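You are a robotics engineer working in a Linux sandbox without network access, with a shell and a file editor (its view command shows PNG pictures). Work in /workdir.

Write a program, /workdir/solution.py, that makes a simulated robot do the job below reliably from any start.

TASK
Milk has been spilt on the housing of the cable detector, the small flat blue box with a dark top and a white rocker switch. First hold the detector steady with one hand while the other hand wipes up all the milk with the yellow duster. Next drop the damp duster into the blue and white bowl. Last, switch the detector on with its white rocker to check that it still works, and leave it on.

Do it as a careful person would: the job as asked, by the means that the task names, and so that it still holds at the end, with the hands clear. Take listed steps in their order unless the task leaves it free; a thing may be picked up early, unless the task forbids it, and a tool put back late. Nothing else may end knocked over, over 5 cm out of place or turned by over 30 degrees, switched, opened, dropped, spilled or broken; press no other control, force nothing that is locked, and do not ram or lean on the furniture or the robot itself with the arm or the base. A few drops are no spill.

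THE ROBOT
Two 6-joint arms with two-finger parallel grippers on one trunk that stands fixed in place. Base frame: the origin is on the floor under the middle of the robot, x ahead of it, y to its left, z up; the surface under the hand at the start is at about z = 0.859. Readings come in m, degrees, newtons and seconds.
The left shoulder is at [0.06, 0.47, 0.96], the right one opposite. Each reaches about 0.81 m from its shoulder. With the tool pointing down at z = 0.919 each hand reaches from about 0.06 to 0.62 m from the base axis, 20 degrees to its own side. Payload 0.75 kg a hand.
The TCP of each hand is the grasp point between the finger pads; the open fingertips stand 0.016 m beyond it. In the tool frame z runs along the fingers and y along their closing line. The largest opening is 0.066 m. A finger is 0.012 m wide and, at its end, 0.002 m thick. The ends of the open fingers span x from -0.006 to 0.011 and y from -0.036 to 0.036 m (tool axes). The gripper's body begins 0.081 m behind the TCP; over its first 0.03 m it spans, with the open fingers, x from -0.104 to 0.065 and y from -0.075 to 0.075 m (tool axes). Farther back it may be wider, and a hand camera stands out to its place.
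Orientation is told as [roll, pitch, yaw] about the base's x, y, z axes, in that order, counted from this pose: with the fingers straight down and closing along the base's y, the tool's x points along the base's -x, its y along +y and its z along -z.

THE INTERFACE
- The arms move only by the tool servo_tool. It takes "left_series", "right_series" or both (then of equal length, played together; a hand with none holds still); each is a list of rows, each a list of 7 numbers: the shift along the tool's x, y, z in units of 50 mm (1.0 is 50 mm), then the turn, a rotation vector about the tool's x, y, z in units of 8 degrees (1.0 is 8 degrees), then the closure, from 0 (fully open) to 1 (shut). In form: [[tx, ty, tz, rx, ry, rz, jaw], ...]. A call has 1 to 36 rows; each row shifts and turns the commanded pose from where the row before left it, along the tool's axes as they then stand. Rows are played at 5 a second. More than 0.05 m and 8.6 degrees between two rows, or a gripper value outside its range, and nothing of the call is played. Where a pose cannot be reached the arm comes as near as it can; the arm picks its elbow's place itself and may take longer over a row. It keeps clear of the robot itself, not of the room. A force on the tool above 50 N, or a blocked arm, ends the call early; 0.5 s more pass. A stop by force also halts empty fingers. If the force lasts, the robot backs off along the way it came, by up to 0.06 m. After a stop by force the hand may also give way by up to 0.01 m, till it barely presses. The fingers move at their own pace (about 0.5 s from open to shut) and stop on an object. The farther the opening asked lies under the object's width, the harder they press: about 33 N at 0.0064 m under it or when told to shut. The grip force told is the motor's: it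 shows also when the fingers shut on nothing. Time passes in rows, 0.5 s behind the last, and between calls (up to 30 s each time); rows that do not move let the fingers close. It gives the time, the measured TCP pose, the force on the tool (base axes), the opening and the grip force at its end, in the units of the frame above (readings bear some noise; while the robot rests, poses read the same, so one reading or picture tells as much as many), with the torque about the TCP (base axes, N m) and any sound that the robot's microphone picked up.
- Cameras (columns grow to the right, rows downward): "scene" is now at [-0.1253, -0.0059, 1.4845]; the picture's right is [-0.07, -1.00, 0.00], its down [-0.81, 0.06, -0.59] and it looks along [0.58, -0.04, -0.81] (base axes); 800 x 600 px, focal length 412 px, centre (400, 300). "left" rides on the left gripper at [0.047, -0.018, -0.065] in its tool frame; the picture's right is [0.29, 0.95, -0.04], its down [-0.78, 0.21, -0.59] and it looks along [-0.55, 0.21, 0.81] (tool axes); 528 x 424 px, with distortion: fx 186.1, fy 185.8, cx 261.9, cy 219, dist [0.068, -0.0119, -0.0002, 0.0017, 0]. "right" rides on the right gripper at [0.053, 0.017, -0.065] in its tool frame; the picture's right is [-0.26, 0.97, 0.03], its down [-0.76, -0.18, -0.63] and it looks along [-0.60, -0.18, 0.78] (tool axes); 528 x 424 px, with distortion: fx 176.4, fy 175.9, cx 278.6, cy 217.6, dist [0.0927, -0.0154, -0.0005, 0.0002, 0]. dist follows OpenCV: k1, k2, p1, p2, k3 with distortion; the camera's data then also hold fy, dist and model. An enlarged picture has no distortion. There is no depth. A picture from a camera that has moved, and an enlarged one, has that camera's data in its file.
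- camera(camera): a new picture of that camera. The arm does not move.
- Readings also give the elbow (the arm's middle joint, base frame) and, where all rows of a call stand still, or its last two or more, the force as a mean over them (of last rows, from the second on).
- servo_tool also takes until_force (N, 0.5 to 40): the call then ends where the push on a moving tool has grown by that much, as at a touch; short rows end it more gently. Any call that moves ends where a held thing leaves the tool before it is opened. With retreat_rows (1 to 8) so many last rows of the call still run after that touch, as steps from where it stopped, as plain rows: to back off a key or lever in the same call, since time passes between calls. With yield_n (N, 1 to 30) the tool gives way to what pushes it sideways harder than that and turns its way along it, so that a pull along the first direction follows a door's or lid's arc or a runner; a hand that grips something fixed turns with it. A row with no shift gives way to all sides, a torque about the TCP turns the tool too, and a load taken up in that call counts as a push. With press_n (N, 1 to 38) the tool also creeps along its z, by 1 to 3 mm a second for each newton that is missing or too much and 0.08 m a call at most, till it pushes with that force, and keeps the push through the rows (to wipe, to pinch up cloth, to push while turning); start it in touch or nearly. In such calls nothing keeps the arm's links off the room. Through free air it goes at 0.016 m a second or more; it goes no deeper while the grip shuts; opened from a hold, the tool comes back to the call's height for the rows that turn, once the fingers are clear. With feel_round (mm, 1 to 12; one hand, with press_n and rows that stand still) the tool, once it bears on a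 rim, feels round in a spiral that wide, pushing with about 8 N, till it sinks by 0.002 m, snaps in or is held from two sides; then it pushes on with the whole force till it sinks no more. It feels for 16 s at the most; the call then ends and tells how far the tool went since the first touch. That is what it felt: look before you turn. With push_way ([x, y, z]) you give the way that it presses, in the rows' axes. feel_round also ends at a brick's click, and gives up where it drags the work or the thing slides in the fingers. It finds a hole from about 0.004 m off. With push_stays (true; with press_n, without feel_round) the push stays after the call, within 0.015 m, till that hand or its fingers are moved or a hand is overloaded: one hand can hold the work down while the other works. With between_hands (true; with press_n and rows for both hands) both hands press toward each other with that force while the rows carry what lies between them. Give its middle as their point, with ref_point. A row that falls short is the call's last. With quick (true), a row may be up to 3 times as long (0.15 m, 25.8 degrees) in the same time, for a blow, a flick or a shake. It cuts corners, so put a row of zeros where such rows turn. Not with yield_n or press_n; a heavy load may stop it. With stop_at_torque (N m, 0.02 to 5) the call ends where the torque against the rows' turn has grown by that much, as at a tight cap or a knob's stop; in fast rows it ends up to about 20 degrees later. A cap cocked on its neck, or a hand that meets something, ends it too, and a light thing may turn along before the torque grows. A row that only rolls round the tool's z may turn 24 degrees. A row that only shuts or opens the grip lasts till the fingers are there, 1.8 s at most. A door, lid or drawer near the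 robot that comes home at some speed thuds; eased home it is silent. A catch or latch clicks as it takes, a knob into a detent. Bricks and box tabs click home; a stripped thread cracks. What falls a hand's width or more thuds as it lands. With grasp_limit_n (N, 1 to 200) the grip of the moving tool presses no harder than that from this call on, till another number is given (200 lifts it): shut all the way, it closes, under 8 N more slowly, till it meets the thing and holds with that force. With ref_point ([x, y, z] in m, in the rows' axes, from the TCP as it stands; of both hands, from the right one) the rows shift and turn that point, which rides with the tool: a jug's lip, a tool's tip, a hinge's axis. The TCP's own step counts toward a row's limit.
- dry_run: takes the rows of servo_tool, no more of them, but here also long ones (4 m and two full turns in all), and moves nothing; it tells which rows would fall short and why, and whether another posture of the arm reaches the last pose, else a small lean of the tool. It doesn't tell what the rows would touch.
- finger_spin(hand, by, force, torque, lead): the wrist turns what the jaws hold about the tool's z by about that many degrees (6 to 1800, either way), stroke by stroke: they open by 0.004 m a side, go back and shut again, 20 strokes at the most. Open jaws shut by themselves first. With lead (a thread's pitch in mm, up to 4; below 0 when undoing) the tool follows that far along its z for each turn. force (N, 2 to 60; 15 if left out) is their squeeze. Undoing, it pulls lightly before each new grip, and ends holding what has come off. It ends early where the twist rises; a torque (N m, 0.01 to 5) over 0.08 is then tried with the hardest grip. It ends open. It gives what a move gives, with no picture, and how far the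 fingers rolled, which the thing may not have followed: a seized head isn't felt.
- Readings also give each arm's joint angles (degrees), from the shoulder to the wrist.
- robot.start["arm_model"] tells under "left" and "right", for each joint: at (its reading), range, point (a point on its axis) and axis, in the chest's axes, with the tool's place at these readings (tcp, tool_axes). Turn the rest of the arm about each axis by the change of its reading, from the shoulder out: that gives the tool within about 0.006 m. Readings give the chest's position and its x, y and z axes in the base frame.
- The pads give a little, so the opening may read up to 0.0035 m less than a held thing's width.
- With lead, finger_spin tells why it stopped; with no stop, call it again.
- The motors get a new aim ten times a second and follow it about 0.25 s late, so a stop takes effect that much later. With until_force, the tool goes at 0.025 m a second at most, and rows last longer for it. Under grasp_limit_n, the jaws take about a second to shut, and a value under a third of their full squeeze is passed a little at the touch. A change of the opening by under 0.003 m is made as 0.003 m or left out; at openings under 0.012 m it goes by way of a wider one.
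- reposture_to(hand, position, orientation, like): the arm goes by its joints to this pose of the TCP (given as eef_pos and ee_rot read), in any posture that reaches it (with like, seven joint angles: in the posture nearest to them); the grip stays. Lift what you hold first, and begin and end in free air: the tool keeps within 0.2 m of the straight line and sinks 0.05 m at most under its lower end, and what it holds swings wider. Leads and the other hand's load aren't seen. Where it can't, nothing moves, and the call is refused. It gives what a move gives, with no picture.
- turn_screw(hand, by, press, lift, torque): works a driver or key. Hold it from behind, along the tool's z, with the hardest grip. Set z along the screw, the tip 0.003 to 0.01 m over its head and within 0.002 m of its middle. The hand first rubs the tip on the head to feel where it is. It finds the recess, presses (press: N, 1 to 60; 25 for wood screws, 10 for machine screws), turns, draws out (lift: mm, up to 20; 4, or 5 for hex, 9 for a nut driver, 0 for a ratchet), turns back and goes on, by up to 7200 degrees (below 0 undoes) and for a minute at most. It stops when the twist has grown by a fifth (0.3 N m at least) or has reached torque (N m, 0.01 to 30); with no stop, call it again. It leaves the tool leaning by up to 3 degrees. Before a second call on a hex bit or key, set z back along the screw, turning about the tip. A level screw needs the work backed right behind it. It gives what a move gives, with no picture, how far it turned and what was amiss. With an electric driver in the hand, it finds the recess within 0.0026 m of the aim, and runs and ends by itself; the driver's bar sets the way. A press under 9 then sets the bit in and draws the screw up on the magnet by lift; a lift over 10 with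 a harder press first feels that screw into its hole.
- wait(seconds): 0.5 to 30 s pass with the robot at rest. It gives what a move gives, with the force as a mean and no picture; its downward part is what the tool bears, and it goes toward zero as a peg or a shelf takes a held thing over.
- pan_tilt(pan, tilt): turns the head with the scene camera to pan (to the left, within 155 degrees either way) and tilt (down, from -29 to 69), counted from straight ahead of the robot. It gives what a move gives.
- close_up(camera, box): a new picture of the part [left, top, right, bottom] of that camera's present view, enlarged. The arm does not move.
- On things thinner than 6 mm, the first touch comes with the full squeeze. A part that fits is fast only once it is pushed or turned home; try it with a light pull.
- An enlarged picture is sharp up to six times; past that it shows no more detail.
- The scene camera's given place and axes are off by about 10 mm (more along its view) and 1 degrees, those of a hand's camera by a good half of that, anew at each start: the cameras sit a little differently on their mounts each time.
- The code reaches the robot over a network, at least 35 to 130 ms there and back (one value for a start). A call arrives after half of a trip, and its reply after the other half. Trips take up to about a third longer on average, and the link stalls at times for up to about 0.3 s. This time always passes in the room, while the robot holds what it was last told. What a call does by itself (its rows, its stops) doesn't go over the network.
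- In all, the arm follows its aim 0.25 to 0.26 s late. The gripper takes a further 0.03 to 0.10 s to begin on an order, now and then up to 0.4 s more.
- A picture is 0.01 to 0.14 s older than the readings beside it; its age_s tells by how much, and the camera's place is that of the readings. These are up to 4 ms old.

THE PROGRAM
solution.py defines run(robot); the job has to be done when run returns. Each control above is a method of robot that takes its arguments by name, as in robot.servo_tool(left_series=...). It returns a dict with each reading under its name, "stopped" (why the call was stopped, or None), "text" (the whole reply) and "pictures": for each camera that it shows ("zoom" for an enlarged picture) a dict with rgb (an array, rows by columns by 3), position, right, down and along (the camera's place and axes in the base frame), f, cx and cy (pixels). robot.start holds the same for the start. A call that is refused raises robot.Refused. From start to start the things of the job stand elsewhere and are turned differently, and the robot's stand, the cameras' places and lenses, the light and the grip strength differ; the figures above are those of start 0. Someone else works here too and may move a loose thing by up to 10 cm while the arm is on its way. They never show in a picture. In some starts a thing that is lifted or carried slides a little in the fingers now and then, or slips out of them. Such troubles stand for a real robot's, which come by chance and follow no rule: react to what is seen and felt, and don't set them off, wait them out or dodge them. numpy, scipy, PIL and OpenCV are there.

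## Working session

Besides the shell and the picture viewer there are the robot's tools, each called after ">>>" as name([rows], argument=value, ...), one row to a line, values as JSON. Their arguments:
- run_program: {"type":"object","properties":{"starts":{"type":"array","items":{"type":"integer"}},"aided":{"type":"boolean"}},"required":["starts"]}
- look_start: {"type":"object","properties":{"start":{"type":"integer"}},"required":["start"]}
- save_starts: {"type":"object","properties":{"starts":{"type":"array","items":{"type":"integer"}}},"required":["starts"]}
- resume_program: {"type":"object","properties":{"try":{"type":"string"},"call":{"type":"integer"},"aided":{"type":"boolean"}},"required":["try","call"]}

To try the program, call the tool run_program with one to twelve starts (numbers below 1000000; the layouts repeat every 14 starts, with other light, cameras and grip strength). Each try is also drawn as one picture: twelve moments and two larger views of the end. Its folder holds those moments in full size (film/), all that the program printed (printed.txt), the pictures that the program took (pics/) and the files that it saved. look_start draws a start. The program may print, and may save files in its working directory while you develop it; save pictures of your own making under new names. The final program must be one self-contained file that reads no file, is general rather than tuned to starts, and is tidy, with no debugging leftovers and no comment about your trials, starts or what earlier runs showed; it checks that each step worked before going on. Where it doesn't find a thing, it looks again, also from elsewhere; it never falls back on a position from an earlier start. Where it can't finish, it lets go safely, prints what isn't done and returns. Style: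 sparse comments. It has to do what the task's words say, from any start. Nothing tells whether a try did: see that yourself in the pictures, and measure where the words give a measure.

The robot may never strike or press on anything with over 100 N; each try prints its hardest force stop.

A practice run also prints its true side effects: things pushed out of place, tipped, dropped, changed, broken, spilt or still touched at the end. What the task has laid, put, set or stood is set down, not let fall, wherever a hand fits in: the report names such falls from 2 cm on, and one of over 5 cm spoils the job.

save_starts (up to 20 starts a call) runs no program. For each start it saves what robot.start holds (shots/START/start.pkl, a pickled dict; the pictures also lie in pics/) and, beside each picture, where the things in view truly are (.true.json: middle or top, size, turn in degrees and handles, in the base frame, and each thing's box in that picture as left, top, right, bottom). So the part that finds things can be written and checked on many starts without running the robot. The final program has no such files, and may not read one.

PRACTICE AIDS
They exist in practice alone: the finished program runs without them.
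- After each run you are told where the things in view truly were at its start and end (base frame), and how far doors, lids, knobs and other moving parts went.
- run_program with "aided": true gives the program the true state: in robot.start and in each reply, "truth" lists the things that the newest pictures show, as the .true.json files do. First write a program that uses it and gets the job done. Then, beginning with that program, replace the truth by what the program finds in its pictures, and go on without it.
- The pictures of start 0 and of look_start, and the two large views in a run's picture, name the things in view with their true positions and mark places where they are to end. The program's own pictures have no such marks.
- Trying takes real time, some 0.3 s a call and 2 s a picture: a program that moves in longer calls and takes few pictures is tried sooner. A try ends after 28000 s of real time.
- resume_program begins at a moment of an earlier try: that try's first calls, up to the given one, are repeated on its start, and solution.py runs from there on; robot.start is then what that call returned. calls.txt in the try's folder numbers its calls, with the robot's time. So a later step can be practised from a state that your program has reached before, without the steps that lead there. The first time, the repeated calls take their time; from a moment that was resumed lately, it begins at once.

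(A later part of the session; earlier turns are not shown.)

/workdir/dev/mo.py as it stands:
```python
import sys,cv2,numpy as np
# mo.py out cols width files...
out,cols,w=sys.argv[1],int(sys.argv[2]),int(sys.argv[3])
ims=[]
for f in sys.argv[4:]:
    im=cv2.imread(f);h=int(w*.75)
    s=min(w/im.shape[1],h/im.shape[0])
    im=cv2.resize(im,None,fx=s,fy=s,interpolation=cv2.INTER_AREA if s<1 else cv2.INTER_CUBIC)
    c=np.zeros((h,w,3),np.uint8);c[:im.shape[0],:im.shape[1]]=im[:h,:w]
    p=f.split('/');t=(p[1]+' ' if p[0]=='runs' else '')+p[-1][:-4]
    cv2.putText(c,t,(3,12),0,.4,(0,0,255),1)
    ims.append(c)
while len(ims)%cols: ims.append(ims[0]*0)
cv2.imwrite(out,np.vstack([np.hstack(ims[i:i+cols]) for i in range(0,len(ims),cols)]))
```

```bash
cd /workdir && cat runs/012_start7/log.txt | cut -c1-230 | awk '{$1=$1};1'; python3 dev/mo.py dev/v.png 4 400 $(ls runs/012_start7/pics/*zoom.png | sed -n '2,15p;17,19p' | sed '11d')
```

```text
. 2.4 <l tip [ 248. 374. 1076.] lean 0 to -150 br -27 | d 0.393 q -0 97 -0> F [8.700 -5.100 8.400] w 0.0661 0.1
. 2.4 <r tip [ 249. -374. 1079.] lean 1 to 105 br 27 | d 0.396 q 1 98 -0> F [8.500 5.400 6.100] w 0.0661 0.0
survey P([326.3 85.7 889.5] yaw 87.5 half [71. 29.7]) [46.7 -3.2] P([ 302. -152. 862.] yaw 86.0 half [130. 35.]) 0.714 P([504. 130. 926.] yaw 0.0 half [80. 80.])
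. 8.7 <l tip [ 327. 89. 1003.] lean 0 to -10 br -55 | d 0.531 q 0 90 -0> F [-9.400 14.900 -7.500] w 0.0661 0.1
learn left surprise [22.2 2.4 1.3 2.8 -1.4 1.1] (558, 684)
joints [ 0.3 0.2 0. 2.6 1.1 -0.7] mount [-7.1 1.5 -1.8] 2 scene [ 9.1 -2.8 0.7] [-0. -0. 0.1]
plan cost 1.400 <l tip [329. 144. 890.] lean 20 to -93 br 87 | d 0.386 q -21 47 -118> [<r tip [266. 85. 979.] lean 40 to 84 br 88 | d 0.494 q 18 39 -31> <r tip [376. 80. 979.] lean 40 to 84 br 88 | d 0.541 q 25 49 -43>] gap [0.0
. 16.1 <l tip [331. 173. 967.] lean 19 to -97 br 87 | d 0.410 q -18 63 -120> F [11.000 -11.400 2.500] w 0.0661 0.1
learn left surprise [ 8.1 0.7 -3.3 -0.4 2.5 0.1] (197, 289)
joints [-0.3 0.4 -0. 1.6 1. -2.4] mount [-7. 1.2 -2. ] 2 scene [16.6 2.4 -0.3] [-0.2 0.3 0.3]
. 18.4 <l tip [331. 143. 933.] lean 22 to -90 br 88 | d 0.397 q -19 53 -122> F [1.800 0.300 7.000] w 0.038 0.1
. 19.2 <l tip [329. 143. 907.] lean 20 to -91 br 88 | d 0.390 q -19 49 -122> F [1.900 -1.300 6.100] w 0.038 0.1
. 22.9 <l tip [330. 142. 896.] lean 21 to -91 br 87 | d 0.385 q -20 47 -120> F [-0.400 1.700 12.500] w 0.0383 0.1 8
. 25.2 <r tip [ 310. -74. 1002.] lean 0 to 11 br 77 | d 0.525 q -0 89 -18> F [-9.900 -15.800 -7.900] w 0.0661 0.2
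learn right surprise [-11.3 -8.8 0.4 0.1 2.3 -6. ] (324, 419)
joints [-0.6 -0.3 0.2 1.9 1.4 4.5] mount [1. 1.1 0.7] 2 scene [12.1 -1.8 -0.8] [-0.1 0.9 0.2]
. 29.4 <r tip [310. -68. 998.] lean 0 to -119 br -3 | d 0.534 q -0 90 63> F [-9.200 -16.800 -5.300] w 0.0661 0.1
learn right surprise [-1. 1.5 0.9 0.9 1. 0.4] (299, 338)
joints [-0.6 -0.4 0.2 2.4 1. 4.3] mount [1.2 1.2 0.5] 2 scene [12.1 -2.6 -1.2] [-0.2 1.2 0.2]
. 32.9 <r tip [ 303. -148. 890.] lean 1 to 58 br -4 | d 0.421 q 0 63 59> F [1.700 2.600 7.200] w 0.0661 0.0
. 33.7 <r tip [ 302. -152. 874.] lean 0 to 48 br -4 | d 0.414 q -0 61 59> F [1.200 3.600 6.100] w 0.0661 0.0
. 39.3 <r tip [ 305. -152. 867.] lean 1 to 41 br -4 | d 0.412 q -0 59 58> F [0.100 0.500 13.000] w 0.0064 22.5 8
. 41.8 <r tip [ 302. -152. 1042.] lean 3 to -129 br -4 | d 0.503 q 0 95 58> F [-2.600 -2.500 -8.800] w 0.0052 19.6
. 45.7 <r tip [ 270. 82. 1013.] lean 41 to 83 br 88 | d 0.502 q 15 43 -28> F [-7.100 -16.400 -3.000] w 0.0029 28.8
. 47.6 <r tip [284. 91. 937.] lean 41 to 84 br 89 | d 0.488 q 23 33 -38> F [1.400 3.800 6.200] w 0.0029 28.5
. 48.3 <r tip [287. 84. 909.] lean 40 to 84 br 89 | d 0.478 q 26 30 -42> F [1.000 2.600 6.100] w 0.0029 28.9
. 50.4 <r tip [363. 79. 905.] lean 40 to 85 br 88 | d 0.512 q 31 38 -50> F [-12.100 -15.900 0.400] w 0.0029 29.2
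. 57.3 <r tip [270. 84. 973.] lean 38 to 85 br 87 | d 0.500 q 16 42 -29> F [0.800 -0.400 -9.400] w 0.0029 28.8
. 61.2 <r tip [ 300. -150. 1045.] lean 2 to -163 br -3 | d 0.502 q 1 94 57> F [0.900 0.400 -6.900] w 0.0029 28.7
. 63.0 <l tip [328. 143. 961.] lean 19 to -96 br 88 | d 0.422 q -17 62 -126> F [0.700 0.000 -8.900] w 0.038 0.1
. 66.8 <l tip [ 250. 373. 1084.] lean 2 to -64 br -26 | d 0.394 q -1 99 -1> F [7.300 -6.200 6.100] w 0.0661 0.0
after wipe P([343.8 97.2 889.5] yaw 106.4 half [70.9 29.7])
handover cost 3.510 <r tip [ 306. -92. 1049.] lean 30 to 144 br 144 | d 0.529 q 30 96 -97> <l tip [ 303. -89. 1002.] lean 60 to -36 br -36 | d 0.478 q 67 40 -86> 0.020
. 71.9 <r tip [ 307. -96. 1061.] lean 30 to 139 br 143 | d 0.528 q 30 96 -96> F [-13.600 -11.800 -9.200] w 0.0029 29.4
. 72.7 <r tip [ 308. -93. 1051.] lean 30 to 142 br 144 | d 0.528 q 30 96 -97> F [-6.800 -7.400 -2.700] w 0.0029 29.3
. 75.5 <l tip [ 230. -29. 1050.] lean 60 to -35 br -38 | d 0.437 q 65 51 -87> F [-0.300 12.900 -1.800] w 0.0661 0.0
. 76.3 <l tip [ 243. -51. 1043.] lean 60 to -37 br -37 | d 0.448 q 66 47 -87> F [-2.100 14.200 -0.900] w 0.0661 0.1
. 77.0 <l tip [ 247. -51. 1043.] lean 60 to -37 br -36 | d 0.451 q 65 47 -86> F [-1.000 15.600 -3.200] w 0.0661 0.1
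. 78.8 <l tip [ 304. -88. 1002.] lean 59 to -36 br -36 | d 0.478 q 66 40 -85> F [-3.800 16.300 0.600] w 0.0661 0.1
. 80.6 <l tip [ 305. -89. 1001.] lean 60 to -36 br -35 | d 0.479 q 66 40 -85> F [-2.100 14.700 -0.300] w 0.0029 28.9
. 82.0 <r tip [ 306. -92. 1049.] lean 30 to 143 br 144 | d 0.528 q 30 96 -97> F [-12.900 -13.900 -8.400] w 0.0661 0.0
. 83.4 <r tip [ 376. -145. 1065.] lean 30 to 143 br 144 | d 0.555 q 30 106 -103> F [-19.100 -11.800 -10.800] w 0.0661 0.0
. 87.4 <r tip [ 253. -374. 1078.] lean 1 to 140 br 27 | d 0.394 q 1 99 1> F [9.200 5.300 8.300] w 0.0661 0.1
drop cost 0.328 <l tip [504. 130. 936.] lean 40 to -37 br -37 | d 0.433 q 1 24 -2>
. 92.4 <l tip [ 502. 129. 1065.] lean 40 to -38 br -37 | d 0.490 q 0 47 -1> F [-13.700 10.100 -5.900] w 0.0029 29.0
. 93.2 <l tip [ 505. 128. 1062.] lean 40 to -38 br -37 | d 0.490 q 1 46 -1> F [1.300 -2.400 6.800] w 0.0029 28.6
. 96.0 <l tip [506. 131. 937.] lean 40 to -38 br -38 | d 0.434 q 1 24 -0> F [2.300 -1.100 6.300] w 0.0029 28.8
. 97.9 <l tip [505. 130. 937.] lean 40 to -38 br -38 | d 0.434 q -0 24 0> F [-1.300 -0.100 -0.200] w 0.0528 0.2
. 99.6 <l tip [ 465. 162. 1035.] lean 38 to -37 br -37 | d 0.440 q 1 42 -2> F [1.200 1.400 -8.700] w 0.0528 0.1
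. 102.2 <l tip [ 249. 375. 1086.] lean 2 to -36 br -27 | d 0.393 q -0 98 -0> F [7.800 -6.800 7.000] w 0.0658 0.0
touch cost 0.110 <l tip [336. 134. 898.] lean 0 to 0 br -74 | d 0.453 q -0 68 22>
. 104.3 <l tip [333. 142. 978.] lean 1 to 106 br -73 | d 0.481 q 0 82 21> F [-8.300 12.300 -4.700] w 0.0658 0.1
learn left surprise [-2.3 1.6 0.8 0.5 -0.7 -0.3] (411, 525)
joints [ 0.2 0.2 0.1 1.8 0.9 -2.3] mount [-6.7 1. -2.3] 2 scene [11.4 -2.1 -0.8] [-0. 1.3 0.2]
. 107.0 <l tip [339. 129. 927.] lean 1 to -51 br -74 | d 0.466 q 0 72 22> F [2.100 -1.400 6.500] w 0.0 23.1
. 107.8 <l tip [336. 131. 909.] lean 0 to -112 br -74 | d 0.458 q -0 70 22> F [1.600 -2.000 5.800] w 0.0 22.6
. 108.6 <l tip [335. 132. 908.] lean 0 to -138 br -74 | d 0.458 q -0 70 22> F [-0.600 -0.500 3.200] w 0.0 22.7
. 109.4 <l tip [336. 133. 907.] lean 0 to -176 br -74 | d 0.458 q -0 70 22> F [1.400 -3.700 3.000] w 0.0 22.9
. 112.5 <l tip [337. 134. 901.] lean 0 to -47 br -74 | d 0.454 q 0 68 22> F [-0.200 -1.000 12.900] w 0.0 22.8 8 [heard: click]
. 114.5 <l tip [335. 136. 965.] lean 3 to 125 br -74 | d 0.488 q 0 83 22> F [0.200 -0.200 -8.600] w 0.0 22.8
. 116.7 <l tip [ 250. 375. 1086.] lean 2 to -56 br -27 | d 0.394 q -1 99 1> F [7.000 -5.600 6.800] w 0.0658 0.1
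```

View /workdir/dev/v.png

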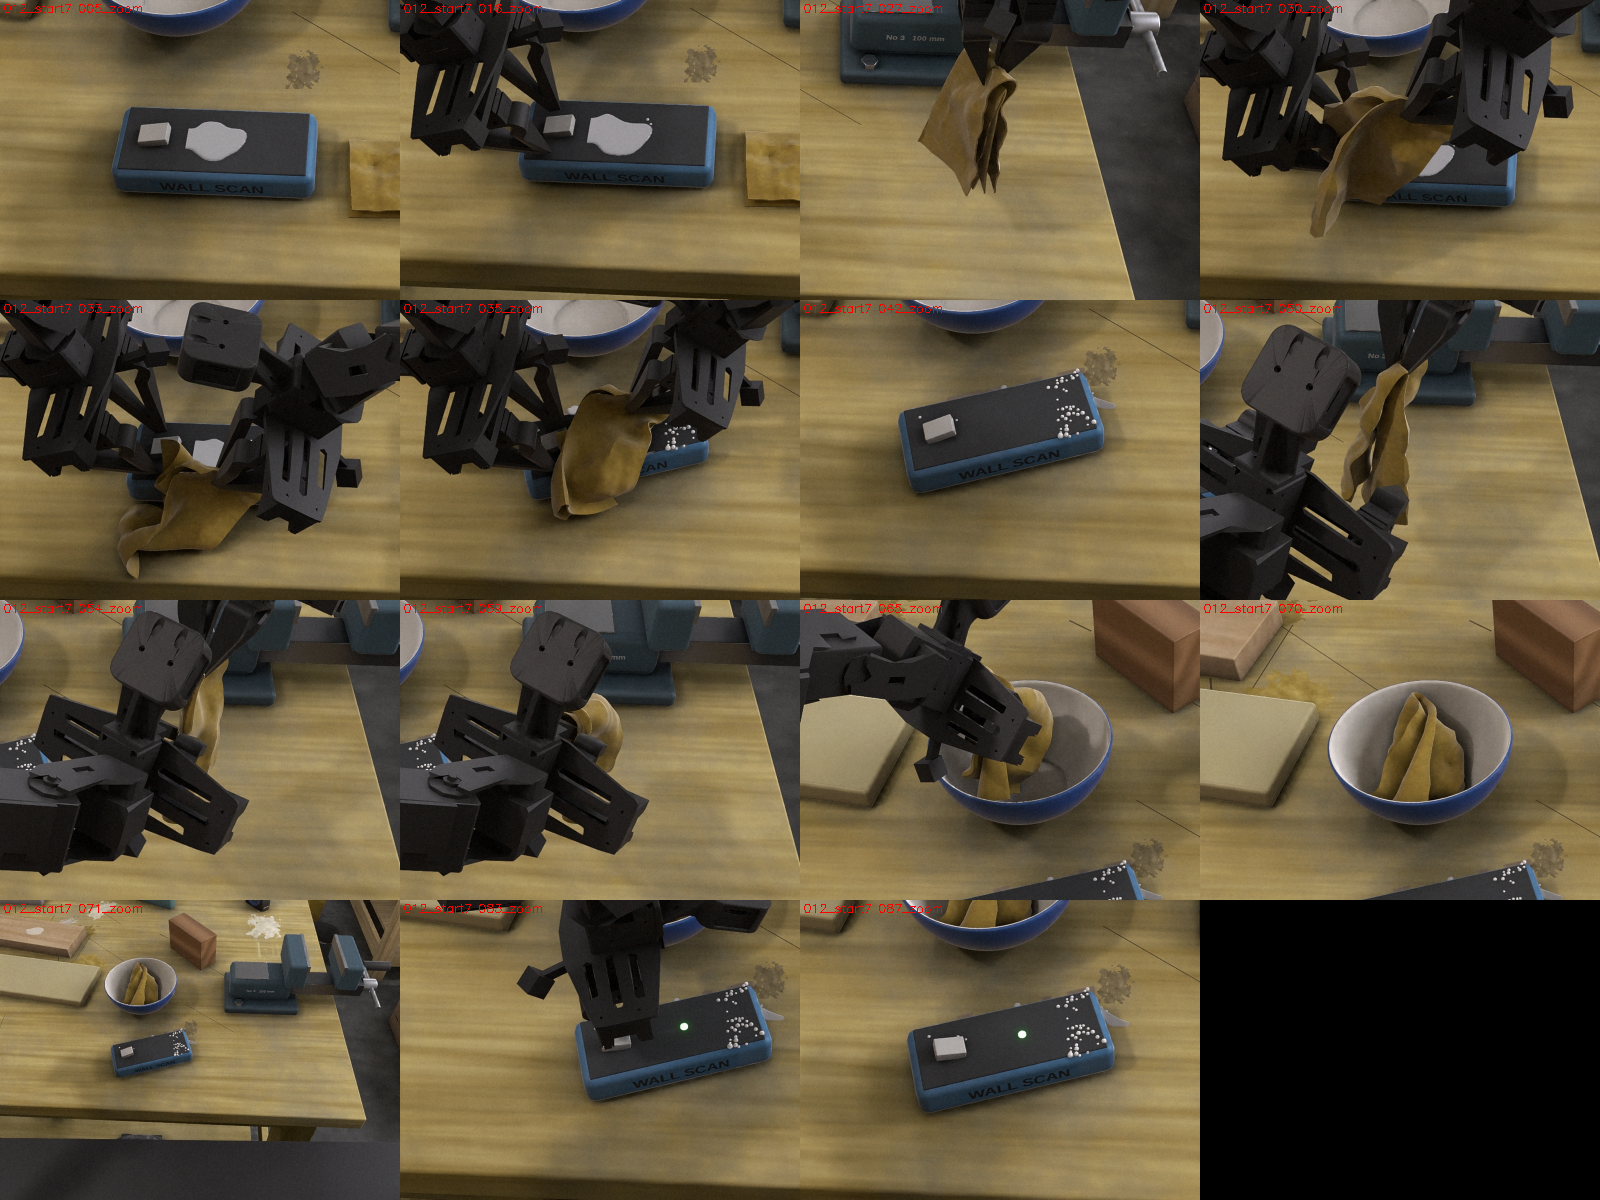

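```bash
cd /workdir && for s in 0 5; do grep -v '^  \.' runs/012_start$s/log.txt | cut -c1-200; grep -A7 -E '^  \. .* 8 ' runs/012_start$s/log.txt | grep '^  \.' | sed -n '1p;5,16p' | awk '{$1=$1};1'; done; python3 dev/mo.py dev/v.png 4 400 $(ls runs/012_start0/pics/*zoom.png | sed -n '3,8p;14p;17p') $(ls runs/012_start5/pics/*zoom.png | sed -n '3,8p;14p;18p')
```

```text
survey P([371.3  92.9 889.5] yaw 314.7 half [69.6 29. ]) [47.   0.9] P([ 366. -156.  862.] yaw 94.0 half [130.  35.]) 0.894 P([576. 158. 926.] yaw 0.0 half [80. 80.])
learn left surprise [11.7 -4.   0.8 -0.7  1.2 -2.7] (822, 932)
   joints [ 0.1 -0.1 -0.1 -1.2  0.3  2.2] mount [-9.5  1.4  1.2] 2 scene [7.4 4.  0.8] [0.  0.1 0.1]
plan cost 3.777 <l tip [331. 133. 890.] lean 30 to -30 br 150 | d 0.353 q 29 30 129> [<r tip [327.  53. 979.] lean 50 to 101 br 147 | d 0.487 q 52 49 -112> <r tip [387. 113. 979.] lean 50 to 101 br 14
learn left surprise [ 2.7 -3.9  1.7  1.1 -0.8  0.3] (474, 563)
   joints [ 0.3 -0.  -0.5 -0.6  0.9  2.8] mount [-8.9  1.2  0.7] 2 scene [ 6.7  0.4 -0.6] [-0.4 -0.4 -0.1]
learn right surprise [-1.9 -0.2 -1.8  0.5 -0.8 -0.4] (500, 591)
   joints [ 0.1 -0.   0.1 -0.3 -0.7  0.3] mount [-5.3 -1.6 -2.3] 1 scene [ 4.2 -1.7 -1.3] [-0.4 -0.1 -0.3]
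learn right surprise [ 1.4 -0.6  0.   0.1 -0.3  0. ] (408, 476)
   joints [ 0.1 -0.3 -0.  -0.4 -0.4  0.2] mount [-7.4 -0.5  1.7] 2 scene [ 3.9 -2.1 -0.8] [-0.5  0.  -0.2]
after wipe P([371.2  93.1 889.5] yaw 314.5 half [69.6 29. ])
handover cost 3.482 <r tip [ 362.  -96. 1049.] lean 30 to 88 br 88 | d 0.485 q 23 67 -51> <l tip [ 362.  -92. 1002.] lean 60 to -92 br -92 | d 0.504 q -63 40 80> 0.020
drop cost 0.284 <l tip [576. 158. 936.] lean 40 to -31 br -31 | d 0.481 q 0 29 -0>
touch cost 0.023 <l tip [398.  67. 898.] lean 0 to 0 br -46 | d 0.545 q -0 80 -5>
learn left surprise [-0.3  0.3 -1.1 -0.2  0.1  0. ] (764, 855)
   joints [ 0.6 -0.  -0.4 -0.7  0.8  2.9] mount [-8.6  1.3  0.2] 2 scene [ 3.9 -1.9 -1. ] [-0.6  0.1 -0.2]
. 25.0 <l tip [335. 130. 893.] lean 31 to -31 br 150 | d 0.353 q 29 30 129> F [-1.300 0.800 14.100] w 0.0381 0.0 8
. 45.6 <r tip [ 370. -155. 862.] lean 1 to 55 br 4 | d 0.452 q 0 62 42> F [0.700 1.400 11.500] w 0.0034 10.1 8
. 48.4 <r tip [ 367. -155. 1040.] lean 2 to -134 br 4 | d 0.537 q 0 98 42> F [-5.000 -5.200 -8.500] w 0.0034 10.1
. 53.3 <r tip [ 324. 49. 1010.] lean 50 to 101 br 148 | d 0.500 q 48 52 -107> F [-10.400 -14.500 -2.300] w 0.0031 10.0
. 55.3 <r tip [339. 69. 930.] lean 50 to 101 br 147 | d 0.500 q 55 46 -116> F [-12.100 -14.000 0.600] w 0.0031 9.5
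. 56.2 <r tip [343. 72. 916.] lean 51 to 101 br 148 | d 0.500 q 57 45 -119> F [2.800 2.300 5.000] w 0.0031 9.3
. 57.0 <r tip [341. 67. 906.] lean 50 to 101 br 147 | d 0.495 q 58 44 -121> F [3.800 5.600 4.400] w 0.0031 9.5
. 58.7 <r tip [379. 102. 908.] lean 50 to 101 br 146 | d 0.547 q 51 50 -110> F [-16.900 -18.400 -0.100] w 0.0034 9.8
. 65.2 <r tip [329. 53. 977.] lean 48 to 103 br 145 | d 0.501 q 49 51 -107> F [-1.100 -1.100 -8.800] w 0.0031 9.7
. 123.6 <l tip [401. 65. 900.] lean 1 to -44 br -45 | d 0.543 q 0 79 -5> F [7.700 -10.700 12.500] w 0.0 24.8 8
. 125.7 <l tip [400. 66. 973.] lean 0 to 50 br -45 | d 0.572 q 0 94 -5> F [-6.100 6.000 -7.000] w 0.0 25.7
. 128.3 <l tip [ 249. 375. 1084.] lean 2 to -55 br -27 | d 0.396 q -1 98 1> F [7.600 -5.400 4.700] w 0.0658 0.1
survey P([421.  133.6 889.5] yaw 141.3 half [68.5 28.7]) [43.5 -0.8] P([ 434. -112.  862.] yaw 94.0 half [130.  35.]) 0.942 P([738. 246. 926.] yaw 0.0 half [84. 84.])
learn left surprise [ 2.4 13.1 19.2 -2.9  1.2  1.4] (804, 949)
   joints [ 0.7 -0.7 -0.4 -2.5  0.1 -0.6] mount [ 0.9 -4.4 -6.4] 2 scene [ 7.7 17.2  3.5] [0.1 0.4 0.4]
plan cost 4.721 <l tip [378. 168. 890.] lean 30 to -39 br -39 | d 0.356 q 11 24 -18> [<r tip [386.  85. 979.] lean 50 to 79 br 150 | d 0.497 q 39 32 -115> <r tip [439. 151. 979.] lean 50 to 79 br 150 
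learn left surprise [ 0.9  1.3 -3.   0.1 -0.5 -0.5] (328, 476)
   joints [ 0.7 -0.9 -0.2 -2.2  0.2 -0.5] mount [ 1.  -4.4 -6.5] 2 scene [ 8.8 16.1  1.8] [-0.2  0.6  0.5]
learn right surprise [ 1.7 -3.5  1.6 -0.5 -1.7  1.5] (503, 615)
   joints [ 0.1 -0.2  0.  -1.3 -0.5 -1.5] mount [ 2.2 -0.9 -3.3] 2 scene [ 7.5 14.3  1.6] [-0.2  0.9  0.5]
learn right surprise [ 0.4  2.8  2.  -0.3  0.8  0.2] (325, 388)
   joints [ 0.1 -0.2 -0.  -0.8 -0.3 -1.5] mount [ 2.6 -0.7 -3.8] 2 scene [ 9.  15.4  1.9] [-0.2  0.9  0.5]
after wipe P([419.4 134.9 889.5] yaw 141.1 half [68.3 28.5])
handover cost 3.465 <r tip [ 430.  -52. 1049.] lean 30 to 95 br 95 | d 0.547 q 25 78 -59> <l tip [ 429.  -48. 1002.] lean 60 to -85 br -85 | d 0.510 q -62 39 78> 0.020
drop cost 8.245 <l tip [738. 246. 936.] lean 50 to -18 br -18 | d 0.557 q 3 28 -4>
touch cost 0.032 <l tip [393. 158. 898.] lean 0 to 0 br -39 | d 0.485 q -0 71 -6>
learn left surprise [ 0.1 -2.6  1.1  0.   0.3  0.3] (628, 774)
   joints [ 0.7 -0.9 -0.1 -2.3  0.3 -0.5] mount [ 1.2 -4.4 -6.8] 2 scene [ 9.7 14.6  2.1] [-0.2  0.8  0.5]
. 13.0 <l tip [345. 194. 960.] lean 28 to -39 br -39 | d 0.356 q 8 40 -15> F [9.500 -9.200 0.600] w 0.0661 0.0
. 23.7 <r tip [410. -49. 999.] lean 10 to 50 br 70 | d 0.552 q 0 82 -20> F [-13.400 -15.300 -7.000] w 0.0661 0.0
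. 28.3 <r tip [413. -42. 998.] lean 10 to 49 br 4 | d 0.561 q -0 84 46> F [-10.800 -12.800 -4.900] w 0.0661 0.0
. 32.1 <r tip [ 434. -109. 891.] lean 1 to 65 br 4 | d 0.521 q 0 75 39> F [1.000 2.600 4.300] w 0.0661 0.1
. 41.8 <r tip [ 437. -110. 858.] lean 1 to 52 br 4 | d 0.514 q 0 70 39> F [6.600 8.200 12.000] w 0.0038 5.8 8
. 44.6 <r tip [ 434. -113. 1053.] lean 1 to -117 br 4 | d 0.589 q -0 109 39> F [-17.500 -17.500 -12.900] w 0.0035 5.3
. 49.7 <r tip [384. 83. 997.] lean 49 to 80 br 150 | d 0.504 q 36 36 -110> F [-9.000 -13.600 -0.700] w 0.0035 5.2
. 51.3 <r tip [400. 102. 933.] lean 50 to 78 br 150 | d 0.506 q 44 28 -120> F [-5.300 -7.200 3.100] w 0.0035 5.4
. 52.1 <r tip [398. 103. 914.] lean 51 to 79 br 151 | d 0.501 q 50 27 -127> F [1.200 2.200 5.600] w 0.0035 4.9
. 53.8 <r tip [431. 141. 903.] lean 50 to 79 br 150 | d 0.552 q 38 33 -112> F [-14.300 -16.700 0.900] w 0.0035 5.9
. 60.4 <r tip [388. 85. 974.] lean 48 to 80 br 149 | d 0.504 q 36 35 -110> F [1.100 0.900 -8.000] w 0.0035 5.6
. 65.6 <r tip [ 430. -112. 1074.] lean 2 to 55 br 5 | d 0.590 q 0 109 39> F [-19.100 -16.900 -13.800] w 0.0035 4.9
. 67.4 <l tip [383. 165. 956.] lean 29 to -37 br -38 | d 0.392 q 8 40 -15> F [0.800 -1.400 -8.600] w 0.0381 0.0
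```

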